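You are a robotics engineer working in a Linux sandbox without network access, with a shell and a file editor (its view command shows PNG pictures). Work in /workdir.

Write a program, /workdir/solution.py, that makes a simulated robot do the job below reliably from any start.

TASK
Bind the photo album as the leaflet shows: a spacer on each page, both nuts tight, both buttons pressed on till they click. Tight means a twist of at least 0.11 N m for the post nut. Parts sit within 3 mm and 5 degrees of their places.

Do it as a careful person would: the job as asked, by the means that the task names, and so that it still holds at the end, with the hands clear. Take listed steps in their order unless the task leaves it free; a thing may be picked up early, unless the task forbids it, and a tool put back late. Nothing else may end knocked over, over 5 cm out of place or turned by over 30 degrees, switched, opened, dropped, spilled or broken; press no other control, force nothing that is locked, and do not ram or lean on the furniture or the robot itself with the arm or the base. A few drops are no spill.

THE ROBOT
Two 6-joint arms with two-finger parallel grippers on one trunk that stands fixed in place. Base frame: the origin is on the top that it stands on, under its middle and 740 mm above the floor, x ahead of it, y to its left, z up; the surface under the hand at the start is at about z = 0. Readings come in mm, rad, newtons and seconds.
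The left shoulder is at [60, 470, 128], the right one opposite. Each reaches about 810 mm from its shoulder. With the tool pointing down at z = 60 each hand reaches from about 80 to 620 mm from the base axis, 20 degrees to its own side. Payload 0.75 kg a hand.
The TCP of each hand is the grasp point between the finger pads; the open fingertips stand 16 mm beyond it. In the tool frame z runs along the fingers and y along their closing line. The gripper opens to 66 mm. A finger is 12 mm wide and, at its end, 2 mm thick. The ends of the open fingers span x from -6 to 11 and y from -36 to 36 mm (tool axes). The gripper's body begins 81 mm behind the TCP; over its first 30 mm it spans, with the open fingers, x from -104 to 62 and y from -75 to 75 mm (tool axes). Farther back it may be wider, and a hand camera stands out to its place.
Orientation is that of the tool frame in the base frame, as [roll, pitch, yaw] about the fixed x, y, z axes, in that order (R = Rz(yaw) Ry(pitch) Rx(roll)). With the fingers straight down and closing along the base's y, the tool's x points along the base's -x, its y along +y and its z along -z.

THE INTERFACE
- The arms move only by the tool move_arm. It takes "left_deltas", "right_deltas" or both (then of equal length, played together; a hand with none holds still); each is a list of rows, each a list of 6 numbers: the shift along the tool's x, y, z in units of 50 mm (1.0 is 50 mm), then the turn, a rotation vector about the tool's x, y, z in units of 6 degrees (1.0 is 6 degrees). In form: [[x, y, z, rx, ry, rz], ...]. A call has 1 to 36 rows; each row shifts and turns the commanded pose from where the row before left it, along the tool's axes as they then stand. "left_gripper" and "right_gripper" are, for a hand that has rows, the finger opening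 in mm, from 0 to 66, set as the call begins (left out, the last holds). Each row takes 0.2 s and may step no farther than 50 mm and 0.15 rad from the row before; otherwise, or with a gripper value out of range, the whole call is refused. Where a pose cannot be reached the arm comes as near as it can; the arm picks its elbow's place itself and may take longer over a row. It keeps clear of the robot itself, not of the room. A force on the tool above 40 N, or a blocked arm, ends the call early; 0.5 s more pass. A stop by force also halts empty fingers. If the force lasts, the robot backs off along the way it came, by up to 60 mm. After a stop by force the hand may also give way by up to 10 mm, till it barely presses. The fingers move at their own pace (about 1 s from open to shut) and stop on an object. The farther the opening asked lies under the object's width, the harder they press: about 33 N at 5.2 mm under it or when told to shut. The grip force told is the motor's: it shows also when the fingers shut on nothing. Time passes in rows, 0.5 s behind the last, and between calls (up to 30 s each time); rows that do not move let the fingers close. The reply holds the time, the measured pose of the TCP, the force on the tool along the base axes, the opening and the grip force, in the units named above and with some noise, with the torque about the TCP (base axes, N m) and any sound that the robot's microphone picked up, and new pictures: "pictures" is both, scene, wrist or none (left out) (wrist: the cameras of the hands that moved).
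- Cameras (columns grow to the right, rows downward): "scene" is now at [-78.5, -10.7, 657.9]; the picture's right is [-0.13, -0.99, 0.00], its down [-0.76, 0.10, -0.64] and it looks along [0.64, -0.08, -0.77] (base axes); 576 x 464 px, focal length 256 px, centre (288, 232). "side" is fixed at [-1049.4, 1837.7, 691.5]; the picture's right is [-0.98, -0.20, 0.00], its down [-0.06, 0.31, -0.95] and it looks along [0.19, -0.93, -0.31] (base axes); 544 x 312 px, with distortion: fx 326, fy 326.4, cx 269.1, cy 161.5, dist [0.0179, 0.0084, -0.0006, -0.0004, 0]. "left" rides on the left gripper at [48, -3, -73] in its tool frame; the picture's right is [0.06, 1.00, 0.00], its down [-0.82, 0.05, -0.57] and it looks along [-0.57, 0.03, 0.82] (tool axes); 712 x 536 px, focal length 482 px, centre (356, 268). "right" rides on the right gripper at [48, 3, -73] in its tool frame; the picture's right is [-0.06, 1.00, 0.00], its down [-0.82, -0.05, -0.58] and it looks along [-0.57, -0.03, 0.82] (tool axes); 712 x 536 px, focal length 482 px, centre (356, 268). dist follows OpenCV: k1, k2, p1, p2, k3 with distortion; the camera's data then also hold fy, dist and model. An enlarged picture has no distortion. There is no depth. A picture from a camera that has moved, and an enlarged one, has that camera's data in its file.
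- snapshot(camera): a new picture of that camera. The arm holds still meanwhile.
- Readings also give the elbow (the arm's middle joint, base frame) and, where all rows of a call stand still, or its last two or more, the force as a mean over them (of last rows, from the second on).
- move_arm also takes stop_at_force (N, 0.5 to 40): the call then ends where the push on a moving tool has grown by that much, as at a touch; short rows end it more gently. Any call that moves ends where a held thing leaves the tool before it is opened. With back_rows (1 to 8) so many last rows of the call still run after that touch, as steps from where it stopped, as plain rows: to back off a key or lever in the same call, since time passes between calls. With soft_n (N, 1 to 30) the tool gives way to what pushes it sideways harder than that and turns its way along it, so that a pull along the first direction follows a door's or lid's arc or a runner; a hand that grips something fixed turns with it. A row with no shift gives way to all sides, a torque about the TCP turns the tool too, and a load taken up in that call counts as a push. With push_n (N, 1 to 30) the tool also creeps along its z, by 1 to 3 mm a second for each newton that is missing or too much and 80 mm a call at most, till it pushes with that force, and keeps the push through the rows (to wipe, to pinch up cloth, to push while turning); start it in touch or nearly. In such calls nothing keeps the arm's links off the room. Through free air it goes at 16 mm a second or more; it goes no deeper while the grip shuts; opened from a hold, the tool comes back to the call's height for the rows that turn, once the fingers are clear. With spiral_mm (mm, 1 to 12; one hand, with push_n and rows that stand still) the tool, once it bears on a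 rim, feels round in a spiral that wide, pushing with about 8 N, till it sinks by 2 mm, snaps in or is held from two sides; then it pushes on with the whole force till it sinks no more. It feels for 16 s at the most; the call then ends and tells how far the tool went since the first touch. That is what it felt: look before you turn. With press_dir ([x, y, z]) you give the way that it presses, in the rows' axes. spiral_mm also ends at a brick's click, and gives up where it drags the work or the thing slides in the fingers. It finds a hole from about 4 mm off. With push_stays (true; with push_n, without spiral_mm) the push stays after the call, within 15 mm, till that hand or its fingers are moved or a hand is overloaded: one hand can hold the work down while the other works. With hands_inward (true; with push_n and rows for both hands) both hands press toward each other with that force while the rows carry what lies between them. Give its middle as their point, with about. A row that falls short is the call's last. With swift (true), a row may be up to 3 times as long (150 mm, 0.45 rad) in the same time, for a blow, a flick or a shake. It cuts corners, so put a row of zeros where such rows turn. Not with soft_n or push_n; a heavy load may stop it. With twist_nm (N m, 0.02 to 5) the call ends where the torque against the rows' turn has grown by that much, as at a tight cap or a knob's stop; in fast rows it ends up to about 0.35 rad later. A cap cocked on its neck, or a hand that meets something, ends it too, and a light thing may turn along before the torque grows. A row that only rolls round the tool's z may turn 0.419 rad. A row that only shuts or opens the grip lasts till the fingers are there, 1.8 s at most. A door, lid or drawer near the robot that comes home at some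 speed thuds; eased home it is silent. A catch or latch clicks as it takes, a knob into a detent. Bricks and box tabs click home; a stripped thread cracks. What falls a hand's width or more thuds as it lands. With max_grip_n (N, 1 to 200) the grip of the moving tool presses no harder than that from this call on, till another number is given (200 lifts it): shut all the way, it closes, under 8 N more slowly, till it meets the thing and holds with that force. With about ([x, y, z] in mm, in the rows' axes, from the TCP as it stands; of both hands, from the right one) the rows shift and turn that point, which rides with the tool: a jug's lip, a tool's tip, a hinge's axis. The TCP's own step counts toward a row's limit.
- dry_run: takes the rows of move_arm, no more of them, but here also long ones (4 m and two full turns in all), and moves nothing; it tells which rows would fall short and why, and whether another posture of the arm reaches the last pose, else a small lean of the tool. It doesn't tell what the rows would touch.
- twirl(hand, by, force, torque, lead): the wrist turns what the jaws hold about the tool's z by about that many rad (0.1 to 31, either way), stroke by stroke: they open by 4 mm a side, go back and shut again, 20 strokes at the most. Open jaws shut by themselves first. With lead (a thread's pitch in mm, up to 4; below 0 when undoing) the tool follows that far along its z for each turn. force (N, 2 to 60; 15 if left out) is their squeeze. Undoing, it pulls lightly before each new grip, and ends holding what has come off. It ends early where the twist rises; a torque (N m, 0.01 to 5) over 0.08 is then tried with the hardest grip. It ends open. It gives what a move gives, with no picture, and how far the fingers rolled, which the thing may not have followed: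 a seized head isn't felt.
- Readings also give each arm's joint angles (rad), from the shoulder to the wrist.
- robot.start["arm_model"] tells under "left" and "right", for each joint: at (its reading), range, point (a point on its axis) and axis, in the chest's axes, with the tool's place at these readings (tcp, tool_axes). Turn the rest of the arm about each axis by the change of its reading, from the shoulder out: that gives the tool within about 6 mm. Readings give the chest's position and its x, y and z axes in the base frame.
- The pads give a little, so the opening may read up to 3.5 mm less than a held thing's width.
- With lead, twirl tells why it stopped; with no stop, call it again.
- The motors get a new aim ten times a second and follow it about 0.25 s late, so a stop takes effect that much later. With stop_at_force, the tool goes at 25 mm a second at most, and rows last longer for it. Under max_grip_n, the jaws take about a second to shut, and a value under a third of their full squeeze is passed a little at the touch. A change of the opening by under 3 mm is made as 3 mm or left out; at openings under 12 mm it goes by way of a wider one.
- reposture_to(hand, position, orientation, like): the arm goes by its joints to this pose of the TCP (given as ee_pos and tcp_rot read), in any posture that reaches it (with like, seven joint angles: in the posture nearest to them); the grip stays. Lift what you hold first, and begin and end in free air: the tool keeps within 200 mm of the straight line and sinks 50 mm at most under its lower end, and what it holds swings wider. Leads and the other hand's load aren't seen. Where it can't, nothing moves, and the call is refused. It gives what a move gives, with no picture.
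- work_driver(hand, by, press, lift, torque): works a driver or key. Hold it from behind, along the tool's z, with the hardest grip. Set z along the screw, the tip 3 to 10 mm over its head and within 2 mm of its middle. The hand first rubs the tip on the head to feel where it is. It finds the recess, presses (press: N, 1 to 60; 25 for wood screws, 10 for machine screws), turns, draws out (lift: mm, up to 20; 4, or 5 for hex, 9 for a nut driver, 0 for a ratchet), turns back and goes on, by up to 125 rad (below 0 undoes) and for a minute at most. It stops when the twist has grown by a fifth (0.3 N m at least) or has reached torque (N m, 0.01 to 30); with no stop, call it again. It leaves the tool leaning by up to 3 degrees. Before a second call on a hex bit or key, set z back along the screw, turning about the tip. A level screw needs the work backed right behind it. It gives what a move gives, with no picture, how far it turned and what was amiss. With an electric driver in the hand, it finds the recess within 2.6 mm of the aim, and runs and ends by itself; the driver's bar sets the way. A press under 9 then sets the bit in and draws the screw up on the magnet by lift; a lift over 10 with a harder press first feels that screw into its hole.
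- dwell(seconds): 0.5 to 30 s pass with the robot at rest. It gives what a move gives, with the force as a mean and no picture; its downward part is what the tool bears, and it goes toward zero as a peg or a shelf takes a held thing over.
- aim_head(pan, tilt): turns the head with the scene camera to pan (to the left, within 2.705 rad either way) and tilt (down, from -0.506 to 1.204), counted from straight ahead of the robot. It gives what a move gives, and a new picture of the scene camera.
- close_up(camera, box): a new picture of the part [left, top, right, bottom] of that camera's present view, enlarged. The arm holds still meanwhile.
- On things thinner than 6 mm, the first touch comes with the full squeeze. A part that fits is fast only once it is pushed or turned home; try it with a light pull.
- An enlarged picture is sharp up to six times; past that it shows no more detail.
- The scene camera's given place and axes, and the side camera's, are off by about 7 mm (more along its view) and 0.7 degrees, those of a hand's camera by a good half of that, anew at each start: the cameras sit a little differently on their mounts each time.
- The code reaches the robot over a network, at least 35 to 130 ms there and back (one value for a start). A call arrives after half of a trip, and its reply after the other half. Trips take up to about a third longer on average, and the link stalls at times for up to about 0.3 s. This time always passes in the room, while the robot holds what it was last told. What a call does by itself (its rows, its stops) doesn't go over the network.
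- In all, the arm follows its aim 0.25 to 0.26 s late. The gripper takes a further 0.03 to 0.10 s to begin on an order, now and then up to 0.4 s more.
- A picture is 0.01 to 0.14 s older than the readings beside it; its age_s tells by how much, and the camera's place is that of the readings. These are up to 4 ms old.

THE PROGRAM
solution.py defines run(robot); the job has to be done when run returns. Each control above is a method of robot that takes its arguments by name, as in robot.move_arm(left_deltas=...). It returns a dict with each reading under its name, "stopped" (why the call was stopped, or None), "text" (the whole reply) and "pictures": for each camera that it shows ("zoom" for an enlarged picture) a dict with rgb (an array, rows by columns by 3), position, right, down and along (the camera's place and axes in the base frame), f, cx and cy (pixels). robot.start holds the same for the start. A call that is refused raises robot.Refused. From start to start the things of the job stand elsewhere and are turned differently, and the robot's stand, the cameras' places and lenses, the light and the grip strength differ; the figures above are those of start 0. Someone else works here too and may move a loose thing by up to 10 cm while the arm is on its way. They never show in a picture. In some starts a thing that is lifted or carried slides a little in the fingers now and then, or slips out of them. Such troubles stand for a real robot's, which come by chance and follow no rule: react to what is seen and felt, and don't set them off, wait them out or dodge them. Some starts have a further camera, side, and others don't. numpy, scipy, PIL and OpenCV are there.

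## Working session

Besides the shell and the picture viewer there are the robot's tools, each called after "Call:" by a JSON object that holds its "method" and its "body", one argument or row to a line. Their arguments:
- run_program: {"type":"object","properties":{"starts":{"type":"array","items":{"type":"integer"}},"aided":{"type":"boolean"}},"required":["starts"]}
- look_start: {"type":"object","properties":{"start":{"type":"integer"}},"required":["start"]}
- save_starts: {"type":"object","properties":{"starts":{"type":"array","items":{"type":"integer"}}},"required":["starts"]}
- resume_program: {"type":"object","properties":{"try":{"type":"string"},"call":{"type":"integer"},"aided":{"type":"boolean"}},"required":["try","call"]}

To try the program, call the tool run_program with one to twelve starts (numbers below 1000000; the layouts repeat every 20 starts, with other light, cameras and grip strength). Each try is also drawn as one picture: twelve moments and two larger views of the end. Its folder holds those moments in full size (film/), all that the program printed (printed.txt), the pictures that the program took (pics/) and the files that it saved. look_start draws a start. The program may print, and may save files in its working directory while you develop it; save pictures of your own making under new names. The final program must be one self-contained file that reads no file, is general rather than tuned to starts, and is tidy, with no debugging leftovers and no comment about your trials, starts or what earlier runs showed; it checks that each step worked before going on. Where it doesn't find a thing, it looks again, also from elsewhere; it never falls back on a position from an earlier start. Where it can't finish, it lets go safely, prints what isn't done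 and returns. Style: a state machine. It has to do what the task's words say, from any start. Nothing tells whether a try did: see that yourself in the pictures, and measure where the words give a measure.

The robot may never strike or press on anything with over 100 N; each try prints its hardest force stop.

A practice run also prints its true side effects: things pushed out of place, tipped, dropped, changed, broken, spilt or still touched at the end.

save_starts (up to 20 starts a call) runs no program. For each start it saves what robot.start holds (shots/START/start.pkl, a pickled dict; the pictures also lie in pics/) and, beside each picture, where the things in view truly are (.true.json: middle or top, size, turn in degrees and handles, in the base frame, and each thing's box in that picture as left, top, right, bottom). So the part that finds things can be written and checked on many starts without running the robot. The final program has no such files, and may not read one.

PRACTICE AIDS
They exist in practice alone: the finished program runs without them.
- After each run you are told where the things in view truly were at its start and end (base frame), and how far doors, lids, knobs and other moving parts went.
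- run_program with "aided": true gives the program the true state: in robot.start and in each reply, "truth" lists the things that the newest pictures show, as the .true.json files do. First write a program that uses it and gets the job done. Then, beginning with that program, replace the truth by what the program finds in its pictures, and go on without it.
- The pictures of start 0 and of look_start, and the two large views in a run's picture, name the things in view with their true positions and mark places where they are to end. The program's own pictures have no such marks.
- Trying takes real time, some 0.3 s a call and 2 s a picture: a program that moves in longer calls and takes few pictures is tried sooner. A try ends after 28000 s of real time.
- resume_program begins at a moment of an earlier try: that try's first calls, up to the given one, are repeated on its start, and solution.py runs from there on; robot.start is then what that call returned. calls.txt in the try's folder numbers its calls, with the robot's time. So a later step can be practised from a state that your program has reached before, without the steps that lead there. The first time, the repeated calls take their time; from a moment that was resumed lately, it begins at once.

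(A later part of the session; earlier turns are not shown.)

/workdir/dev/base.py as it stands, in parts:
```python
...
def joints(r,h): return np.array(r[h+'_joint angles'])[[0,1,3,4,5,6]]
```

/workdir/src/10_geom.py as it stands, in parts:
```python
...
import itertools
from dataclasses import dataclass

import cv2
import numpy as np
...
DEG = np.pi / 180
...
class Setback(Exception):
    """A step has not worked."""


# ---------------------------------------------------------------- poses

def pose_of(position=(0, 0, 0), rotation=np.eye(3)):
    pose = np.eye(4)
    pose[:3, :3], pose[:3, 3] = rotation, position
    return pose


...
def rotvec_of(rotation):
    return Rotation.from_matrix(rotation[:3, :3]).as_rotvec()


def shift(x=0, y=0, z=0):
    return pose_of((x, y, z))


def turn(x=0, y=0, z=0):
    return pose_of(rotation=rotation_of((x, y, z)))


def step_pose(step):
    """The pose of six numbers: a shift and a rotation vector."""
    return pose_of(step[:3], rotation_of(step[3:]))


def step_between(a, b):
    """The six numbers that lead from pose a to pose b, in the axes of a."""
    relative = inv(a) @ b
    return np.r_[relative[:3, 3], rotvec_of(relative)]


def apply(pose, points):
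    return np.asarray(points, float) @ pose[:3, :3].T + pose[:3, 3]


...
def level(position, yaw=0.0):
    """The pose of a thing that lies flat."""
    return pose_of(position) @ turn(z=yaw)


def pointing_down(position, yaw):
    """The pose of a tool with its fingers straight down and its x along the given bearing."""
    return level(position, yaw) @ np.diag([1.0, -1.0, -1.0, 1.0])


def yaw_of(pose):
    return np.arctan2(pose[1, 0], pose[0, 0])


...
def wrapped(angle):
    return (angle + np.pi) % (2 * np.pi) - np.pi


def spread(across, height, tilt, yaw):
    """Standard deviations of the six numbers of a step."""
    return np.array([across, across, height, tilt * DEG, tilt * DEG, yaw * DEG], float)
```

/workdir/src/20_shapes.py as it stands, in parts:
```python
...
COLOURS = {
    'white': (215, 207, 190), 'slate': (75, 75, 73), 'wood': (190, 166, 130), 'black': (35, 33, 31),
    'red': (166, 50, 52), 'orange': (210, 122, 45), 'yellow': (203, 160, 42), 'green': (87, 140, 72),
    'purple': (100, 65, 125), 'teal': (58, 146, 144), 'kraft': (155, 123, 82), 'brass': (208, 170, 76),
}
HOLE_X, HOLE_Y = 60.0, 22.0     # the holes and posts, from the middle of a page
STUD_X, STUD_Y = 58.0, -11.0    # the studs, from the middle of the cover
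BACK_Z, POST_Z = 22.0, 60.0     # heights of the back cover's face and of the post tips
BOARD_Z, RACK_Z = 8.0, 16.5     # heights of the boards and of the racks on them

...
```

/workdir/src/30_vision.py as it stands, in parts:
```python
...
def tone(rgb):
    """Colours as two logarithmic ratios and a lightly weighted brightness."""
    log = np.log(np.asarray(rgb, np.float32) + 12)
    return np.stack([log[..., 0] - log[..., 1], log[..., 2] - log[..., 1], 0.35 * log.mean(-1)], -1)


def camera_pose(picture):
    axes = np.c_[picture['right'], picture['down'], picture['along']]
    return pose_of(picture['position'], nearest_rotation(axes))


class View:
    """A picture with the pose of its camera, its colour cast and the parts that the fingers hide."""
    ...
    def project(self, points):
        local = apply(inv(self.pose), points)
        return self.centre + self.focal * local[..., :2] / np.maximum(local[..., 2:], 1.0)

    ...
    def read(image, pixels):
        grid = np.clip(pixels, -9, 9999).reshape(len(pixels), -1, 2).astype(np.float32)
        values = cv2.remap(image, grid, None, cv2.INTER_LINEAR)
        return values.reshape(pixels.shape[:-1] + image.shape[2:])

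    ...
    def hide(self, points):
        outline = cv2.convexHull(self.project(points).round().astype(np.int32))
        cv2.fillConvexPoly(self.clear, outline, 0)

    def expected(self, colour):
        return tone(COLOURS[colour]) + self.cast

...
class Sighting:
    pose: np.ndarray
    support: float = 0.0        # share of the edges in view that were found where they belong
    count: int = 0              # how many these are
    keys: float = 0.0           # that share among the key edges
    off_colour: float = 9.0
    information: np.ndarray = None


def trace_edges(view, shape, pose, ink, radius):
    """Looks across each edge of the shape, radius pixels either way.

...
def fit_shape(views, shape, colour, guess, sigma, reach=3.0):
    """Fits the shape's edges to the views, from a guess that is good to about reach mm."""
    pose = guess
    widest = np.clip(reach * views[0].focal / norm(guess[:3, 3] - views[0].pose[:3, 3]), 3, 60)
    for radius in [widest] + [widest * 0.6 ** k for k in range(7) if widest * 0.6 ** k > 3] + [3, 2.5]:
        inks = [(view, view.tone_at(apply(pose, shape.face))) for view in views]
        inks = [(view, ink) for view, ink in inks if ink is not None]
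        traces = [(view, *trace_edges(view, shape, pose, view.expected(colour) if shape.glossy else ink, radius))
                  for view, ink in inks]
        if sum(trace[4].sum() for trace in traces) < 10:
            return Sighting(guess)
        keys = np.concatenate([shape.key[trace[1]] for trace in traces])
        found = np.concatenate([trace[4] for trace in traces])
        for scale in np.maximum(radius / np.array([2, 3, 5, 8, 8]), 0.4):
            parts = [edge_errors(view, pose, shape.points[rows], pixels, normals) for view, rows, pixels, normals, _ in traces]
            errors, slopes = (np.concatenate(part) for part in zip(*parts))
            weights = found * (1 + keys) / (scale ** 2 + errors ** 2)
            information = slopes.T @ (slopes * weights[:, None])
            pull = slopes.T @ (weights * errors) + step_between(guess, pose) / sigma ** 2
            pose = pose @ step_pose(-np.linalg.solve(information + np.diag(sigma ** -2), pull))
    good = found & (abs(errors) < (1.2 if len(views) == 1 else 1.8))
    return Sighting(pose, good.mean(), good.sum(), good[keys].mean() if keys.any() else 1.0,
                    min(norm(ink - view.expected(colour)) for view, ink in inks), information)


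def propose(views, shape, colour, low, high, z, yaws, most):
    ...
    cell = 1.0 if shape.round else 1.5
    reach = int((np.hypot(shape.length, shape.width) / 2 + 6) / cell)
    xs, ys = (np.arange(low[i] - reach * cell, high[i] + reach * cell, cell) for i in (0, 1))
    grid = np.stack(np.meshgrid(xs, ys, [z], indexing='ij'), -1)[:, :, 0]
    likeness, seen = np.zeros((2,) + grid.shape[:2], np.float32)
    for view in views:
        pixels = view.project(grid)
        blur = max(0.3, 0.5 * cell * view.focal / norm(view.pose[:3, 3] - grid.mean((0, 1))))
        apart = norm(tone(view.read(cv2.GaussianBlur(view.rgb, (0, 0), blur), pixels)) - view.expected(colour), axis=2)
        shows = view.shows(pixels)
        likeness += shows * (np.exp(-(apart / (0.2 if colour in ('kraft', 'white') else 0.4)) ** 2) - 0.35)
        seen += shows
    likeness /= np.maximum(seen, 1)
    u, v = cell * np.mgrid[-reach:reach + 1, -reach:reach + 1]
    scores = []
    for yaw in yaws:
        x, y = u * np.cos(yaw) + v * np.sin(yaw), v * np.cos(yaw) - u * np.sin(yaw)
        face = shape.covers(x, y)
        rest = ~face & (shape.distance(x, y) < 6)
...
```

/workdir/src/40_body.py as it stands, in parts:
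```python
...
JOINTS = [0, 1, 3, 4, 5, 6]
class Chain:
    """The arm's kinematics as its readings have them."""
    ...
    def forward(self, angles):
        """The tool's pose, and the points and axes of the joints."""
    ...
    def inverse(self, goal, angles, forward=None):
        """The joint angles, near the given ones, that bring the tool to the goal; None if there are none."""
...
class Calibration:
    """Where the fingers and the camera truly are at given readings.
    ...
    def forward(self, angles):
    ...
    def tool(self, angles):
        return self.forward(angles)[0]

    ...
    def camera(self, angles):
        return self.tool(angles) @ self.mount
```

```bash
cd /workdir
python3 - <<'E'
s=open('src/10_geom.py').read()
s=s.replace("from dataclasses import dataclass\n","from dataclasses import dataclass\nfrom enum import Enum, auto\n")
s=s.replace('''def spread(''','''def levelled(pose):
    return level(pose[:3, 3], yaw_of(pose))


def apart(a, b):
    """How far two poses lie from each other, seen from above."""
    return norm(a[:2, 3] - b[:2, 3])


def spread(''')
open('src/10_geom.py','w').write(s)

s=open('src/20_shapes.py').read()
s=s.replace("'white': (215, 207, 190), 'slate': (75, 75, 73), 'wood': (190, 166, 130), 'black': (35, 33, 31),\n    'red'","'white': (215, 207, 190), 'kraft': (155, 123, 82), 'brass': (208, 170, 76),\n    'red'").replace(" 'teal': (58, 146, 144), 'kraft': (155, 123, 82), 'brass': (208, 170, 76),"," 'teal': (58, 146, 144),")
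s=s.replace("HOLE_X, HOLE_Y =","PAGE_COLOURS = ('red', 'orange', 'yellow', 'green', 'purple')      # in the leaflet's order\nHOLE_X, HOLE_Y =",1)
s=s.replace("BOARD_Z, RACK_Z","COVER_Z, STUD_Z = 51.0, 55.5    # heights of the front cover's face on the pile and of its studs\nBOARD_Z, RACK_Z",1)
open('src/20_shapes.py','w').write(s)

s=open('src/30_vision.py').read()
s=s.replace("    off_colour: float = 9.0\n","    colour: str = None          # the leaflet's colour that is nearest in hue\n")
s=s.replace('''    information: np.ndarray = None
''','''    information: np.ndarray = None

    def sure(self, support=0.65, count=25):
        return self.support >= support and self.count >= count
''')
s=s.replace('''    return Sighting(pose, good.mean(), good.sum(), good[keys].mean() if keys.any() else 1.0,
                    min(norm(ink - view.expected(colour)) for view, ink in inks), information)''','''    return Sighting(pose, good.mean(), good.sum(), good[keys].mean() if keys.any() else 1.0,
                    hue_name(np.mean([ink - view.cast for view, ink in inks], 0)), information)''')
s=s.replace('''def camera_pose(''','''def hue_name(seen):
    return max(PAGE_COLOURS + ('teal',), key=lambda name: seen[:2] @ tone(COLOURS[name])[:2] / norm(tone(COLOURS[name])[:2]))


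def camera_pose(''')
s=s.replace("        apart = norm(tone(view","        foreign = norm(tone(view").replace("np.exp(-(apart / (0.2","np.exp(-(foreign / (0.2")
s+='''

def clutter(view, points):
    """For each row of points on a surface, how much its tones differ from the commonest one."""
    pixels = view.project(points)
    tones, shows = tone(view.read(cv2.GaussianBlur(view.rgb, (0, 0), 1.0), pixels)), view.shows(pixels)
    if not shows.any():
        return np.ones(len(points))
    return np.sqrt(np.where(shows, ((tones - np.median(tones[shows], 0)) ** 2).sum(-1), 0.1).mean(1))
'''
open('src/30_vision.py','w').write(s)
E
cat > src/50_arm.py <<'E'

# ---------------------------------------------------------------- one arm

PLAY = np.array([4.5, 12.0, 7.0, 2.5, 1.5, 3.5]) * 1e-3     # half of each joint's dead band from friction
PAD = np.array([2.5, 0.0, 16.0])    # between the fingertips, in the tool frame
OPEN = 66.0
WRIST = 200.0       # from the wrist's middle to the TCP
SAFE_Z = 110.0      # at this height the hand clears all that lies on the table
TOUCH = 6.0         # N upward on the tool that is more than friction
STILL = np.zeros(6)
ROW_UNITS = np.repeat([50, 6 * DEG], 3)
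FINGER = np.array([(-3, -0.5, 17.5), (10, -0.5, 17.5), (10, 3, 17.5), (-6, 0, -2), (13, 0, -2), (-24, 4.5, -50),
                   (27, 4, -50), (27, 45, -40), (-24, 70, -55)])    # a finger's hull, from its pad


def steps_along(poses):
    return np.array([step_between(a, b) for a, b in zip(poses, poses[1:])])


class Arm:
    """Moves one hand to true poses, against the lag and friction of its joints."""

    def __init__(self, robot, hand):
        self.robot, self.hand = robot, hand
        self.side = 1 if hand == 'left' else -1
        self.chain = Chain(robot.start, hand)
        self.foot = self.chain.points[0]
        self.sounds = []
        self.take(robot.start)
        self.command = self.read_pose
        self.calibration = Calibration(self.chain, inv(self.read_pose) @ camera_pose(robot.start['pictures'][hand]))
        self.bias, self.cast, self.parked = np.zeros(6), np.zeros(3), False

    def take(self, reply):
        """Takes the readings of a reply."""
        self.reply = reply
        rotation = Rotation.from_euler('xyz', reply[self.hand + '_tcp_rot']).as_matrix()
        self.read_pose = pose_of(reply[self.hand + '_ee_pos'], rotation)
        coarse = np.array(reply[self.hand + '_joint angles'])[JOINTS]
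        fine = self.chain.inverse(self.read_pose, coarse)
        self.angles = coarse if fine is None else fine
        self.width, self.squeeze = reply[self.hand + '_gripper_width'], reply[self.hand + '_gripper_force']
        self.touches = reply[self.hand + '_wrist_force'][2] > TOUCH
        if reply.get('heard'):
            self.sounds.append(str(reply['heard']))

    @property
    def pose(self):
        return self.calibration.tool(self.angles)

    @property
    def twist(self):
        """How far the tool can roll forward before its wrist stands in the middle."""
        return self.side * self.angles[5]

    def holds(self, width):
        return self.squeeze > 3 and abs(self.width - width + 1) < 3.5

    def bearing(self, pose):
        return np.arctan2(pose[1, 3] - self.foot[1], pose[0, 3] - self.foot[0])

    def distance(self, pose):
        return norm(pose[:2, 3] - self.foot[:2])

    def twist_at(self, pose):
        return wrapped(yaw_of(pose) - self.bearing(pose) - np.pi)

    def upright(self, position, twist=0.0):
        """The pose with the fingers straight down at this position; untwisted, the camera looks outward."""
        return pointing_down(position, self.bearing(pose_of(position)) + np.pi + twist)

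    def around(self, bearing, distance, z, lean=0.0):
        """A pose told from the arm's foot; the bearing counts toward the arm's own side."""
        way = self.side * bearing
        return self.upright(np.r_[self.foot[:2] + distance * np.array([np.cos(way), np.sin(way)]), z]) @ turn(y=lean)

    def angles_for(self, goal):
        """The readings at which the tool is truly at the goal; None if it is out of easy reach."""
        seed = np.array([-self.side * self.bearing(goal), 0.4, 1.3, 0, 1.44, self.side * self.twist_at(goal)])
        angles = self.chain.inverse(goal, seed, self.calibration.forward)
        margin = np.array([0.1, 0.05, 0.22, 0.1, 0.08, 0.12])
        low, high = self.chain.limits[:, 0] + margin, self.chain.limits[:, 1] - margin
        return angles if angles is not None and np.all((low < angles) & (angles < high)) else None

    def reaches(self, goal):
        return self.angles_for(goal) is not None

    def raised(self, pose, z=SAFE_Z):
        """The pose brought up to the height z, or as far toward it as the arm reaches."""
        poses = (shift(z=rise) @ pose for rise in np.arange(z - pose[2, 3], 0, -8))
        return next((pose for pose in poses if self.reaches(pose)), pose)

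    def waypoints(self, start, end, count):
        """Poses from start to end that swing round the arm's foot, with the wrist inside its range."""
        def polar(pose):
            twist = rotvec_of(inv(self.upright(pose[:3, 3])) @ pose)
            return np.r_[self.side * self.bearing(pose), self.distance(pose), pose[2, 3], twist]

        a, b = polar(start), polar(end)
        shares = np.arange(count + 1) / count
        shares = 0.5 * shares + 0.25 * (1 - np.cos(np.pi * shares))
        return [self.around(*point[:3]) @ turn(*point[3:]) for point in a + shares[:, None] * (b - a)]

    def clears(self, *goals):
        """Whether the hand can go through these poses without meeting the robot's own body."""
        poses = [self.command]
        for goal in goals:
            angles = self.angles_for(goal)
            if angles is None:
                return False
            poses += self.waypoints(poses[-1], self.chain.forward(angles)[0], 6)[1:]
        reply = self.robot.dry_run(**{self.hand + '_deltas': (steps_along(poses) / ROW_UNITS).tolist()})
        return 'fall short' not in reply['text']

    def play(self, steps, grip=None, **options):
        """Plays steps of the commanded pose; tells why the robot stopped early, or None."""
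        self.parked = False
        if grip is not None:
            options[self.hand + '_gripper'] = float(np.clip(grip, 0, OPEN))
        for first in range(0, len(steps), 36):
            part = np.asarray(steps[first:first + 36], float)
            self.take(self.robot.move_arm(**{self.hand + '_deltas': (part / ROW_UNITS).tolist()}, **options))
            if self.reply['stopped'] or 'out of reach' in self.reply['text']:
                self.anchor()
                return self.reply['stopped'] or 'out of reach'
            for step in part:
                self.command = self.command @ step_pose(step)
        return None

    def anchor(self):
        """Reckons the commanded pose anew, after the robot has changed it by itself."""
        measured = 'commanded pose is now the measured' in self.reply['text']
        self.command = self.read_pose if measured else self.chain.forward(self.angles + self.bias)[0]

    def glide(self, goal, pace=40.0, rest=0, **options):
        """Goes straight to the goal through free air, and learns from where the joints come to rest."""
        before, angles = self.angles, self.angles_for(goal)
        if angles is None:
            raise OutOfReach(self.hand)
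        way = np.sign(angles - before) * (abs(angles - before) > 6e-4)
        aim = angles + self.bias + 0.85 * way * PLAY
        for count in itertools.count(1):
            steps = steps_along(self.waypoints(self.command, self.chain.forward(aim)[0], count))
            if norm(steps[:, :3], axis=1).max() <= pace and norm(steps[:, 3:], axis=1).max() <= 0.145:
                break
        stopped = self.play(list(steps) + [STILL] * rest, **options)
        if stopped:
            raise OutOfReach(self.hand) if stopped == 'out of reach' else Setback(stopped)
        lag = aim - self.angles
        moved = way * (self.angles - before) > 1.5e-3
        self.bias += 0.6 * moved * (lag - way * PLAY - self.bias)
        self.bias += 0.8 * (np.clip(self.bias, lag - PLAY, lag + PLAY) - self.bias)

    def move(self, goal, grip=None, **options):
        """Goes to the goal; by way of the safe height, unless it is close by."""
        if apart(self.pose, goal) > 25 or abs(self.twist_at(goal) - self.twist) > 0.4:
            if self.pose[2, 3] < SAFE_Z - 25:
                self.glide(self.raised(self.pose), pace=25)
            if goal[2, 3] < SAFE_Z - 25:
                self.glide(self.raised(goal), grip=grip)
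                options.setdefault('pace', 20)
        self.glide(goal, grip=grip, **options)

    def park(self):
        if not self.parked:
            self.move(pointing_down((250, self.side * 330, 190), np.pi))
            self.parked = True

    def sink(self, goal, point, depth, gain=0.5):
        """One step of a steady descent, which also steers the point of the tool over its place at the goal.

        No big joint has to reverse for this: what is amiss across the arm is taken out by the wrist.
        """
        outward = turn(z=self.bearing(self.pose))
        along, across, _ = -self.offset(goal, point) @ outward[:3, :3]
        wrist = pose_of(apply(self.command, (0, 0, -WRIST)))
        swing = turn(*outward[:3, 0] * across / WRIST) @ turn(z=gain * wrapped(yaw_of(goal) - yaw_of(self.pose)))
        end = pose_of(apply(outward, (gain * along, 0, -depth))) @ wrist @ swing @ inv(wrist) @ self.command
        count = max(1, round(depth / 3.5))
        stopped = self.play([step_between(self.command, end) / count] * count)
        if stopped:
            raise Setback(stopped)

    def descend(self, goal, point, slack):
        """Comes down on the goal from above, until the point is within slack of its height or the tool touches."""
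        for count in range(16):
            height = self.offset(goal, point)[2]
            if height < slack or (count and self.touches):
                break
            self.sink(goal, point, np.clip(height / 2.5, 3.0, 7.0), 0.5 if count else 0.9)

    def withdraw(self, height, grip=None):
        """Lifts the tool out of a touch, until it has risen by the height."""
        start = self.pose[2, 3]
        up = np.r_[self.command[2, :3], 0, 0, 0]
        steps = [STILL] * (grip is not None) + [up * (height / 2 + 5)] * 2
        for _ in range(6):
            self.play(steps, grip)
            if self.pose[2, 3] > start + height:
                break
            steps, grip = [up * 8], None
        self.anchor()

    def roll(self, angle, pace=0.41, **options):
        """Turns the tool about its z; tells why the robot stopped early, or None."""
        count = int(abs(angle) / pace) + 1
        return self.play([(0, 0, 0, 0, 0, angle / count)] * count, **options)

    def grip(self, opening):
        self.play([STILL] * 4, opening)

    def offset(self, goal, points):
        """How points of the tool frame lie from their places at the goal."""
        return apply(self.pose, points) - apply(goal, points)

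    def look(self, goal=None, **options):
        """A view from the goal, or from as near to it as the arm comes."""
        try:
            if goal is None:
                self.play([STILL] * 2, pictures='wrist', **options)
            else:
                self.move(goal, rest=2, pictures='wrist', **options)
        except OutOfReach:
            self.play([STILL] * 2, pictures='wrist')
        if self.hand not in (self.reply.get('pictures') or {}):
            self.take(self.robot.snapshot(camera=self.hand))
        view = View(self.reply['pictures'][self.hand], self.calibration.camera(self.angles), self.cast)
        for side in (1, -1):
            view.hide(apply(self.pose, (FINGER + (0, self.width / 2, 0)) * (1, side, 1)))
        return view
E
python3 - <<'E'
s=open('/workdir/src/10_geom.py').read()
s=s.replace('''    """A step has not worked."""
''','''    """A step has not worked."""


class OutOfReach(Setback):
    def __init__(self, hand):
        super().__init__('a place is out of the reach of the %s hand' % hand)
''')
open('/workdir/src/10_geom.py','w').write(s)
s=open('/workdir/src/40_body.py').read()
s=s.rstrip('\n')+'''

    def fit(self, records, album):
        """Fits the numbers to sightings of the back cover, which lies at the pose album; tells each one's misfit."""
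        def residuals(scaled):
            self.numbers = scaled * self.PRIOR
            return np.concatenate([scaled] + [weight @ step_between(self.camera(angles) @ seen, album)
                                              for angles, seen, weight in records])

        result = least_squares(residuals, self.numbers / self.PRIOR, loss='soft_l1', f_scale=3)
        return norm(residuals(result.x)[len(result.x):].reshape(-1, 6), axis=1)

'''
open('/workdir/src/40_body.py','w').write(s)
E
grep -hE " far |near|placed" runs/013_start1/dbg.txt | head -12 | cut -c1-150; grep -h shut runs/013_start*/dbg.txt | awk '{print $3,$4}' | sort -n | tr '\n' ';'
```

```text
[28] red right far 0.61 0.98 204 0.93 0.04 [ 0.5   1.04  0.42  0.08 -0.04 -0.1 ]
[29] near 0.99 203 0.92 0.06 [-0.29 -0.16 -0.05  0.07  0.06  0.05]
[47] placed 0.94 195 0.93 [ 0.65  0.82  0.09 -0.3   0.07 -0.27]
[48] kraft right far 0.89 0.97 95 1.0 0.04 [ 1.14  0.14  0.67 -0.05 -0.24  0.  ]
[49] near 0.99 97 1.0 0.07 [-0.42 -0.28  0.1   0.04  0.1  -0.07]
[85] placed 0.97 95 0.96 [ 0.63 -0.69  1.2   1.12  0.09  0.11]
[88] orange left far 0.63 1.0 209 1.0 0.1 [ 0.16 -0.91  0.2  -0.12  0.03  0.28]
[89] near 1.0 207 1.0 0.14 [-0.09  0.13 -0.08 -0.    0.03 -0.02]
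[105] placed 0.99 205 0.96 [-0.45  0.08  0.04 -0.12 -0.13  0.07]
[106] kraft left far 0.85 0.98 96 1.0 0.08 [-0.54  0.28 -0.03  0.1  -0.21  0.22]
[107] near 1.0 98 1.0 0.06 [-0.25 -0.09  0.34 -0.04  0.21  0.05]
[124] placed 0.58 56 0.0 [-5.3   1.19 17.1  -0.04  5.2   0.08]
13.2 14.5;13.2 14.9;13.2 15.1;13.3 14.6;13.3 18.5;13.3 18.6;13.3 18.8;13.3 19.2;13.4 13.8;13.4 13.8;13.4 13.9;13.4 14.0;13.4 14.1;13.5 14.1;13.5 14.2;57.2 12.2;57.3 14.9;57.3 15.5;57.3 15.7;57.3 15.7;57.3 18.5;57.3 18.6;57.4 15.2;57.5 12.7;57.5 12.7;57.5 12.8;57.5 12.9;57.5 13.2;57.6 15.4;57.6 15.4;57.6 15.8;57.6 15.9;57.6 16.0;
```

```bash
cd /workdir && ls src dev && cat src/10_geom.py src/20_shapes.py src/30_vision.py
```

```text
dev:
base.py
c1.py
c2.py
c3.py
carve.py
ds.py
e1.py
e2.py
e3.py
e4.py
e5.py
e6.py
e7.py
g1.py
g2.py
g3.py
g4.py
h1.py
h2.py
j1.py
j2.py
k1.py
k2.py
k3.py
k4.py
k5.py
k6.py
k7.py
k8.py
lib.py
mkres.py
mont.py
n1.py
n10.py
n2.py
n3.py
n4.py
n5.py
n6.py
n7.py
n8.py
n9.py
old_vision.py
p1.py
p2.py
q1.py
replay.py
s1.py
t1.py
t2.py
t3.py
t4.py
wrap.py

src:
10_geom.py
20_shapes.py
30_vision.py
40_body.py
50_arm.py
"""Binds the photo album: pages and spacers, the front cover, two nuts and two buttons.

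Lengths are in mm and angles in rad. A pose is a 4 x 4 matrix in the base frame.
"""
import itertools
from dataclasses import dataclass
from enum import Enum, auto

import cv2
import numpy as np
from numpy.linalg import inv, norm
from scipy.ndimage import gaussian_filter1d
from scipy.optimize import least_squares
from scipy.spatial.transform import Rotation

DEG = np.pi / 180
UP = np.array([0.0, 0.0, 1.0])


class Setback(Exception):
    """A step has not worked."""


class OutOfReach(Setback):
    def __init__(self, hand):
        super().__init__('a place is out of the reach of the %s hand' % hand)


# ---------------------------------------------------------------- poses

def pose_of(position=(0, 0, 0), rotation=np.eye(3)):
    pose = np.eye(4)
    pose[:3, :3], pose[:3, 3] = rotation, position
    return pose


def rotation_of(vector):
    return cv2.Rodrigues(np.asarray(vector, float))[0]


def rotvec_of(rotation):
    return Rotation.from_matrix(rotation[:3, :3]).as_rotvec()


def shift(x=0, y=0, z=0):
    return pose_of((x, y, z))


def turn(x=0, y=0, z=0):
    return pose_of(rotation=rotation_of((x, y, z)))


def step_pose(step):
    """The pose of six numbers: a shift and a rotation vector."""
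    return pose_of(step[:3], rotation_of(step[3:]))


def step_between(a, b):
    """The six numbers that lead from pose a to pose b, in the axes of a."""
    relative = inv(a) @ b
    return np.r_[relative[:3, 3], rotvec_of(relative)]


def apply(pose, points):
    return np.asarray(points, float) @ pose[:3, :3].T + pose[:3, 3]


def nearest_rotation(matrix):
    u, _, vt = np.linalg.svd(matrix)
    return u @ vt


def level(position, yaw=0.0):
    """The pose of a thing that lies flat."""
    return pose_of(position) @ turn(z=yaw)


def pointing_down(position, yaw):
    """The pose of a tool with its fingers straight down and its x along the given bearing."""
    return level(position, yaw) @ np.diag([1.0, -1.0, -1.0, 1.0])


def yaw_of(pose):
    return np.arctan2(pose[1, 0], pose[0, 0])


def tilt_of(pose):
    return np.arccos(np.clip(pose[2, 2], -1, 1))


def wrapped(angle):
    return (angle + np.pi) % (2 * np.pi) - np.pi


def levelled(pose):
    return level(pose[:3, 3], yaw_of(pose))


def apart(a, b):
    """How far two poses lie from each other, seen from above."""
    return norm(a[:2, 3] - b[:2, 3])


def spread(across, height, tilt, yaw):
    """Standard deviations of the six numbers of a step."""
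    return np.array([across, across, height, tilt * DEG, tilt * DEG, yaw * DEG], float)


# ---------------------------------------------------------------- the things

COLOURS = {
    'white': (215, 207, 190), 'kraft': (155, 123, 82), 'brass': (208, 170, 76),
    'red': (166, 50, 52), 'orange': (210, 122, 45), 'yellow': (203, 160, 42), 'green': (87, 140, 72),
    'purple': (100, 65, 125), 'teal': (58, 146, 144),
}
PAGE_COLOURS = ('red', 'orange', 'yellow', 'green', 'purple')      # in the leaflet's order
HOLE_X, HOLE_Y = 60.0, 22.0     # the holes and posts, from the middle of a page
STUD_X, STUD_Y = 58.0, -11.0    # the studs, from the middle of the cover
BACK_Z, POST_Z = 22.0, 60.0     # heights of the back cover's face and of the post tips
COVER_Z, STUD_Z = 51.0, 55.5    # heights of the front cover's face on the pile and of its studs
BOARD_Z, RACK_Z = 8.0, 16.5     # heights of the boards and of the racks on them


def edge_row(point, outward, span, white=False, facing=(-1, 1), key=False):
    """One place on an edge.

    outward leads off the thing's colour (off white, if white), span is half of the stretch that is
    read, and the edge shows while the sine at which it faces the camera lies within facing. Key
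    places are those that fix where the thing is along its length.
    """
    return np.r_[point, outward, span * np.cross(outward, UP), white, facing, key]


def rectangle(x, y, z, half_x, half_y, sign=1, pitch=7.0, **kind):
    rows = []
    for side in (1, -1):
        for u in np.linspace(4 - half_x, half_x - 4, int(2 * half_x / pitch)):
            rows.append(edge_row((x + u, y + side * half_y, z), (0, side * sign, 0), 2.5, **kind))
        for v in np.linspace(4 - half_y, half_y - 4, max(3, int(2 * half_y / pitch))):
            rows.append(edge_row((x + side * half_x, y + v, z), (side * sign, 0, 0), 2.0, **kind))
    return rows


def circle(x, y, z, radius, count, sign=1, **kind):
    ways = [np.array([np.cos(a), np.sin(a), 0]) for a in np.arange(count) * 2 * np.pi / count]
    return [edge_row((x, y, z) + radius * way, sign * way, 0.12 * radius, **kind) for way in ways]


class Shape:
    """The edges of a thing and its coloured face.

    The origin is the middle of that face, and shading tells how far its tone may differ at an edge.
    The edges of a glossy thing are told by hue alone.
    """

    def __init__(self, rows, covers, length, width, height, shading=0.6, glossy=False):
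        rows = np.array(rows)
        self.points, self.outward, self.span = rows[:, 0:3], rows[:, 3:6], rows[:, 6:9]
        self.white, self.facing, self.key = rows[:, 9] > 0, rows[:, 10:12], rows[:, 12] > 0
        self.covers, self.length, self.width, self.height = covers, length, width, height
        self.round, self.shading, self.glossy = length == width, shading, glossy
        x, y = np.meshgrid(np.arange(-84, 85, 2.0), np.arange(-28, 29, 2.0))
        inner = np.all([covers(x + dx, y + dy) for dx in (-1.5, 1.5) for dy in (-1.5, 1.5)], axis=0)
        self.face = np.c_[x[inner], y[inner], 0 * x[inner]]

    def distance(self, x, y):
        """How far points lie outside the outline."""
        if self.round:
            return np.hypot(x, y) - self.width / 2
        return np.maximum(abs(x) - self.length / 2, abs(y) - self.width / 2)


def within(x, y, half_x, half_y):
    return (abs(x) <= half_x) & (abs(y) <= half_y)


def punched(half_width, hole_y):
    rows = rectangle(0, 0, 0, 85, half_width, pitch=5, facing=(-1, 0.08))
    for side in (1, -1):
        rows += circle(side * HOLE_X, hole_y, 0, 3.0, 24, sign=-1, facing=(-1, 0.1), key=True)
    return rows


def photos():
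    rows = []
    for x in (-54, 0, 54):
        rows += rectangle(x, -6.5, 3, 24, 18.5, pitch=9, white=True)
        rows += rectangle(x, -6.5, 3, 22.5, 17, pitch=9, sign=-1, white=True)
    return rows


BACK = Shape(rectangle(0, 0, 0, 85, 29, pitch=5), lambda x, y: within(x, y, 85, 29), 170, 58, 4.0, shading=0.3)
PAGE = Shape(punched(29, HOLE_Y) + photos(),
             lambda x, y: within(x, y, 85, 29) & ~within(x, y + 6.5, 78, 18.5), 170, 58, 2.0)
COVER = Shape(punched(29, HOLE_Y) + rectangle(0, -7, 0, 32, 12, pitch=4, white=True),
              lambda x, y: within(x, y, 85, 29) & ~within(x, y + 7, 32, 12), 170, 58, 4.0)
SPACER = Shape(punched(7, 0), lambda x, y: within(x, y, 85, 7), 170, 14, 3.0)
NUT = Shape(circle(0, 0, 0, 9.75, 36) + circle(0, 0, -10, 9.75, 36, facing=(0.2, 1))
            + circle(0, 0, 0, 2.7, 16, sign=-1, key=True),
            lambda x, y: (np.hypot(x, y) <= 10) & (np.hypot(x, y) > 2.7), 20, 20, 13.0)
BUTTON = Shape(circle(0, 0, 0, 12.6, 48, facing=(-1, 0)) + circle(0, 0, -4, 12.55, 48, facing=(0, 0.56))
               + circle(0, 0, -10.3, 9, 32, facing=(0.62, 1)),
               lambda x, y: np.hypot(x, y) <= 13, 26, 26, 10.3, glossy=True)

# ---------------------------------------------------------------- seeing

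def tone(rgb):
    """Colours as two logarithmic ratios and a lightly weighted brightness."""
    log = np.log(np.asarray(rgb, np.float32) + 12)
    return np.stack([log[..., 0] - log[..., 1], log[..., 2] - log[..., 1], 0.35 * log.mean(-1)], -1)


def hue_name(seen):
    return max(PAGE_COLOURS + ('teal',), key=lambda name: seen[:2] @ tone(COLOURS[name])[:2] / norm(tone(COLOURS[name])[:2]))


def camera_pose(picture):
    axes = np.c_[picture['right'], picture['down'], picture['along']]
    return pose_of(picture['position'], nearest_rotation(axes))


class View:
    """A picture with the pose of its camera, its colour cast and the parts that the fingers hide."""

    def __init__(self, picture, pose, cast=np.zeros(3)):
        self.rgb = np.asarray(picture['rgb'], np.float32)
        self.pose, self.cast, self.focal = pose, cast, float(picture['f'])
        self.centre = np.array([picture['cx'], picture['cy']], float) - 0.5
        self.clear = np.ones(self.rgb.shape[:2], np.float32)

    def project(self, points):
        local = apply(inv(self.pose), points)
        return self.centre + self.focal * local[..., :2] / np.maximum(local[..., 2:], 1.0)

    @staticmethod
    def read(image, pixels):
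        grid = np.clip(pixels, -9, 9999).reshape(len(pixels), -1, 2).astype(np.float32)
        values = cv2.remap(image, grid, None, cv2.INTER_LINEAR)
        return values.reshape(pixels.shape[:-1] + image.shape[2:])

    def shows(self, pixels):
        return self.read(self.clear, pixels) > 0.99

    def hide(self, points):
        outline = cv2.convexHull(self.project(points).round().astype(np.int32))
        cv2.fillConvexPoly(self.clear, outline, 0)

    def expected(self, colour):
        return tone(COLOURS[colour]) + self.cast

    def tone_at(self, points):
        """The middling tone at those of the points that show, or None."""
        pixels = self.project(points)
        pixels = pixels[self.shows(pixels)]
        return tone(np.median(self.read(self.rgb, pixels), 0)) if len(pixels) > 5 else None


@dataclass
class Sighting:
    pose: np.ndarray
    support: float = 0.0        # share of the edges in view that were found where they belong
    count: int = 0              # how many these are
    keys: float = 0.0           # that share among the key edges
    colour: str = None          # the leaflet's colour that is nearest in hue
    information: np.ndarray = None

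    def sure(self, support=0.65, count=25):
        return self.support >= support and self.count >= count


def trace_edges(view, shape, pose, ink, radius):
    """Looks across each edge of the shape, radius pixels either way.

    Gives the rows in view, for each the pixel of its edge and the normal there, and which were found.
    """
    points = apply(pose, shape.points)
    outward, span = shape.outward @ pose[:3, :3].T, shape.span @ pose[:3, :3].T
    to_eye = view.pose[:3, 3] - points
    facing = (outward * to_eye).sum(1) / norm(to_eye, axis=1)
    pixels = view.project(points)
    along = view.project(points + span) - pixels
    rows = np.flatnonzero((facing >= shape.facing[:, 0]) & (facing <= shape.facing[:, 1])
                          & view.shows(pixels + along) & view.shows(pixels - along))
    if len(rows) == 0:
        return rows, pixels[rows], pixels[rows], rows > 0
    pixels, along = pixels[rows], along[rows]
    normal = along[:, ::-1] * (-1, 1) / norm(along, axis=1)[:, None]
    normal *= np.sign(((view.project(points[rows] + 0.1 * outward[rows]) - pixels) * normal).sum(1))[:, None]
    offsets = np.arange(-radius - 3, radius + 3.01, 0.5)
    lines = pixels[:, None] + offsets[:, None] * normal[:, None]
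    profile = np.median(view.read(view.rgb, lines[:, :, None] + np.linspace(-1, 1, 7)[:, None] * along[:, None, None]), 2)
    inks = np.where(shape.white[rows, None], view.expected('white'), ink)
    if shape.glossy:
        signal = 300 * profile / (profile.sum(2, keepdims=True) + 10)
        foreign = 0.6 * norm((tone(profile) - inks[:, None])[..., :2], axis=2)
    else:
        signal, foreign = profile ** 2 / 255, norm(tone(profile) - inks[:, None], axis=2)
    slope = norm(gaussian_filter1d(signal, 1.6, axis=1, order=1), axis=2)
    inner, outer = np.roll(foreign, 4, 1), np.roll(foreign, -4, 1)
    visible = view.shows(lines)
    score = slope * np.exp(-(inner / 0.35) ** 2 - 0.5 * (offsets / radius) ** 2) * (outer > inner + 0.02)
    score *= (slope >= np.roll(slope, 1, 1)) & (slope > np.roll(slope, -1, 1))
    score *= np.roll(visible, 5, 1) & np.roll(visible, -5, 1) & (abs(offsets) <= radius)
    each, best = np.arange(len(rows)), score.argmax(1).clip(1, len(offsets) - 2)
    before, peak, after = (slope[each, best + k] for k in (-1, 0, 1))
    offset = offsets[best] - 0.15 + 0.25 * (before - after) / np.minimum(before - 2 * peak + after, -1e-6)
    found = (score[each, best] > 0.8) & (inner[each, best] < shape.shading)
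    return rows, pixels + offset[:, None] * normal, normal, found


def edge_errors(view, pose, points, pixels, normals):
    """Distances in pixels of the projected points from their edges, and their slopes by a step of the pose."""
    to_camera = inv(view.pose) @ pose
    local = apply(to_camera, points)
    depth = np.maximum(local[:, 2:], 1.0)
    errors = ((view.centre + view.focal * local[:, :2] / depth - pixels) * normals).sum(1)
    pull = np.c_[normals, -(normals * local[:, :2] / depth).sum(1)] * view.focal / depth @ to_camera[:3, :3]
    return errors, np.c_[pull, np.cross(points, pull)]


def fit_shape(views, shape, colour, guess, sigma, reach=3.0):
    """Fits the shape's edges to the views, from a guess that is good to about reach mm."""
    pose = guess
    widest = np.clip(reach * views[0].focal / norm(guess[:3, 3] - views[0].pose[:3, 3]), 3, 60)
    for radius in [widest] + [widest * 0.6 ** k for k in range(7) if widest * 0.6 ** k > 3] + [3, 2.5]:
        inks = [(view, view.tone_at(apply(pose, shape.face))) for view in views]
        inks = [(view, ink) for view, ink in inks if ink is not None]
        traces = [(view, *trace_edges(view, shape, pose, view.expected(colour) if shape.glossy else ink, radius))
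                  for view, ink in inks]
        if sum(trace[4].sum() for trace in traces) < 10:
            return Sighting(guess)
        keys = np.concatenate([shape.key[trace[1]] for trace in traces])
        found = np.concatenate([trace[4] for trace in traces])
        for scale in np.maximum(radius / np.array([2, 3, 5, 8, 8]), 0.4):
            parts = [edge_errors(view, pose, shape.points[rows], pixels, normals) for view, rows, pixels, normals, _ in traces]
            errors, slopes = (np.concatenate(part) for part in zip(*parts))
            weights = found * (1 + keys) / (scale ** 2 + errors ** 2)
            information = slopes.T @ (slopes * weights[:, None])
            pull = slopes.T @ (weights * errors) + step_between(guess, pose) / sigma ** 2
            pose = pose @ step_pose(-np.linalg.solve(information + np.diag(sigma ** -2), pull))
    good = found & (abs(errors) < (1.2 if len(views) == 1 else 1.8))
    return Sighting(pose, good.mean(), good.sum(), good[keys].mean() if keys.any() else 1.0,
                    hue_name(np.mean([ink - view.cast for view, ink in inks], 0)), information)


def propose(views, shape, colour, low, high, z, yaws, most):
    """Poses at height z, between the corners low and high, where the thing's colour has its outline."""
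    cell = 1.0 if shape.round else 1.5
    reach = int((np.hypot(shape.length, shape.width) / 2 + 6) / cell)
    xs, ys = (np.arange(low[i] - reach * cell, high[i] + reach * cell, cell) for i in (0, 1))
    grid = np.stack(np.meshgrid(xs, ys, [z], indexing='ij'), -1)[:, :, 0]
    likeness, seen = np.zeros((2,) + grid.shape[:2], np.float32)
    for view in views:
        pixels = view.project(grid)
        blur = max(0.3, 0.5 * cell * view.focal / norm(view.pose[:3, 3] - grid.mean((0, 1))))
        foreign = norm(tone(view.read(cv2.GaussianBlur(view.rgb, (0, 0), blur), pixels)) - view.expected(colour), axis=2)
        shows = view.shows(pixels)
        likeness += shows * (np.exp(-(foreign / (0.2 if colour in ('kraft', 'white') else 0.4)) ** 2) - 0.35)
        seen += shows
    likeness /= np.maximum(seen, 1)
    u, v = cell * np.mgrid[-reach:reach + 1, -reach:reach + 1]
    scores = []
    for yaw in yaws:
        x, y = u * np.cos(yaw) + v * np.sin(yaw), v * np.cos(yaw) - u * np.sin(yaw)
        face = shape.covers(x, y)
        rest = ~face & (shape.distance(x, y) < 6)
        kernel = (face / face.sum() - rest / rest.sum()).astype(np.float32)
        if shape is SPACER:
            from_hole = np.hypot(abs(x) - HOLE_X, y)
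            hole, rim = from_hole < 3, (from_hole > 4) & (from_hole < 6.5)
            kernel += 0.3 * (rim / rim.sum() - hole / hole.sum())
        scores.append(cv2.filter2D(likeness, -1, kernel, borderType=cv2.BORDER_CONSTANT)[reach:-reach, reach:-reach])
    best, which = np.max(scores, 0), np.argmax(scores, 0)
    grid, proposals = grid[reach:-reach, reach:-reach], []
    while len(proposals) < most and best.max() > 0.1:
        at = np.unravel_index(best.argmax(), best.shape)
        pose = level(grid[at], yaws[which[at]])
        proposals.append((float(best[at]), pose))
        local = apply(inv(pose), grid)
        best[shape.distance(1.5 * local[..., 0], local[..., 1]) < 8] = 0
    return proposals



def clutter(view, points):
    """For each row of points on a surface, how much its tones differ from the commonest one."""
    pixels = view.project(points)
    tones, shows = tone(view.read(cv2.GaussianBlur(view.rgb, (0, 0), 1.0), pixels)), view.shows(pixels)
    if not shows.any():
        return np.ones(len(points))
    return np.sqrt(np.where(shows, ((tones - np.median(tones[shows], 0)) ** 2).sum(-1), 0.1).mean(1))
```

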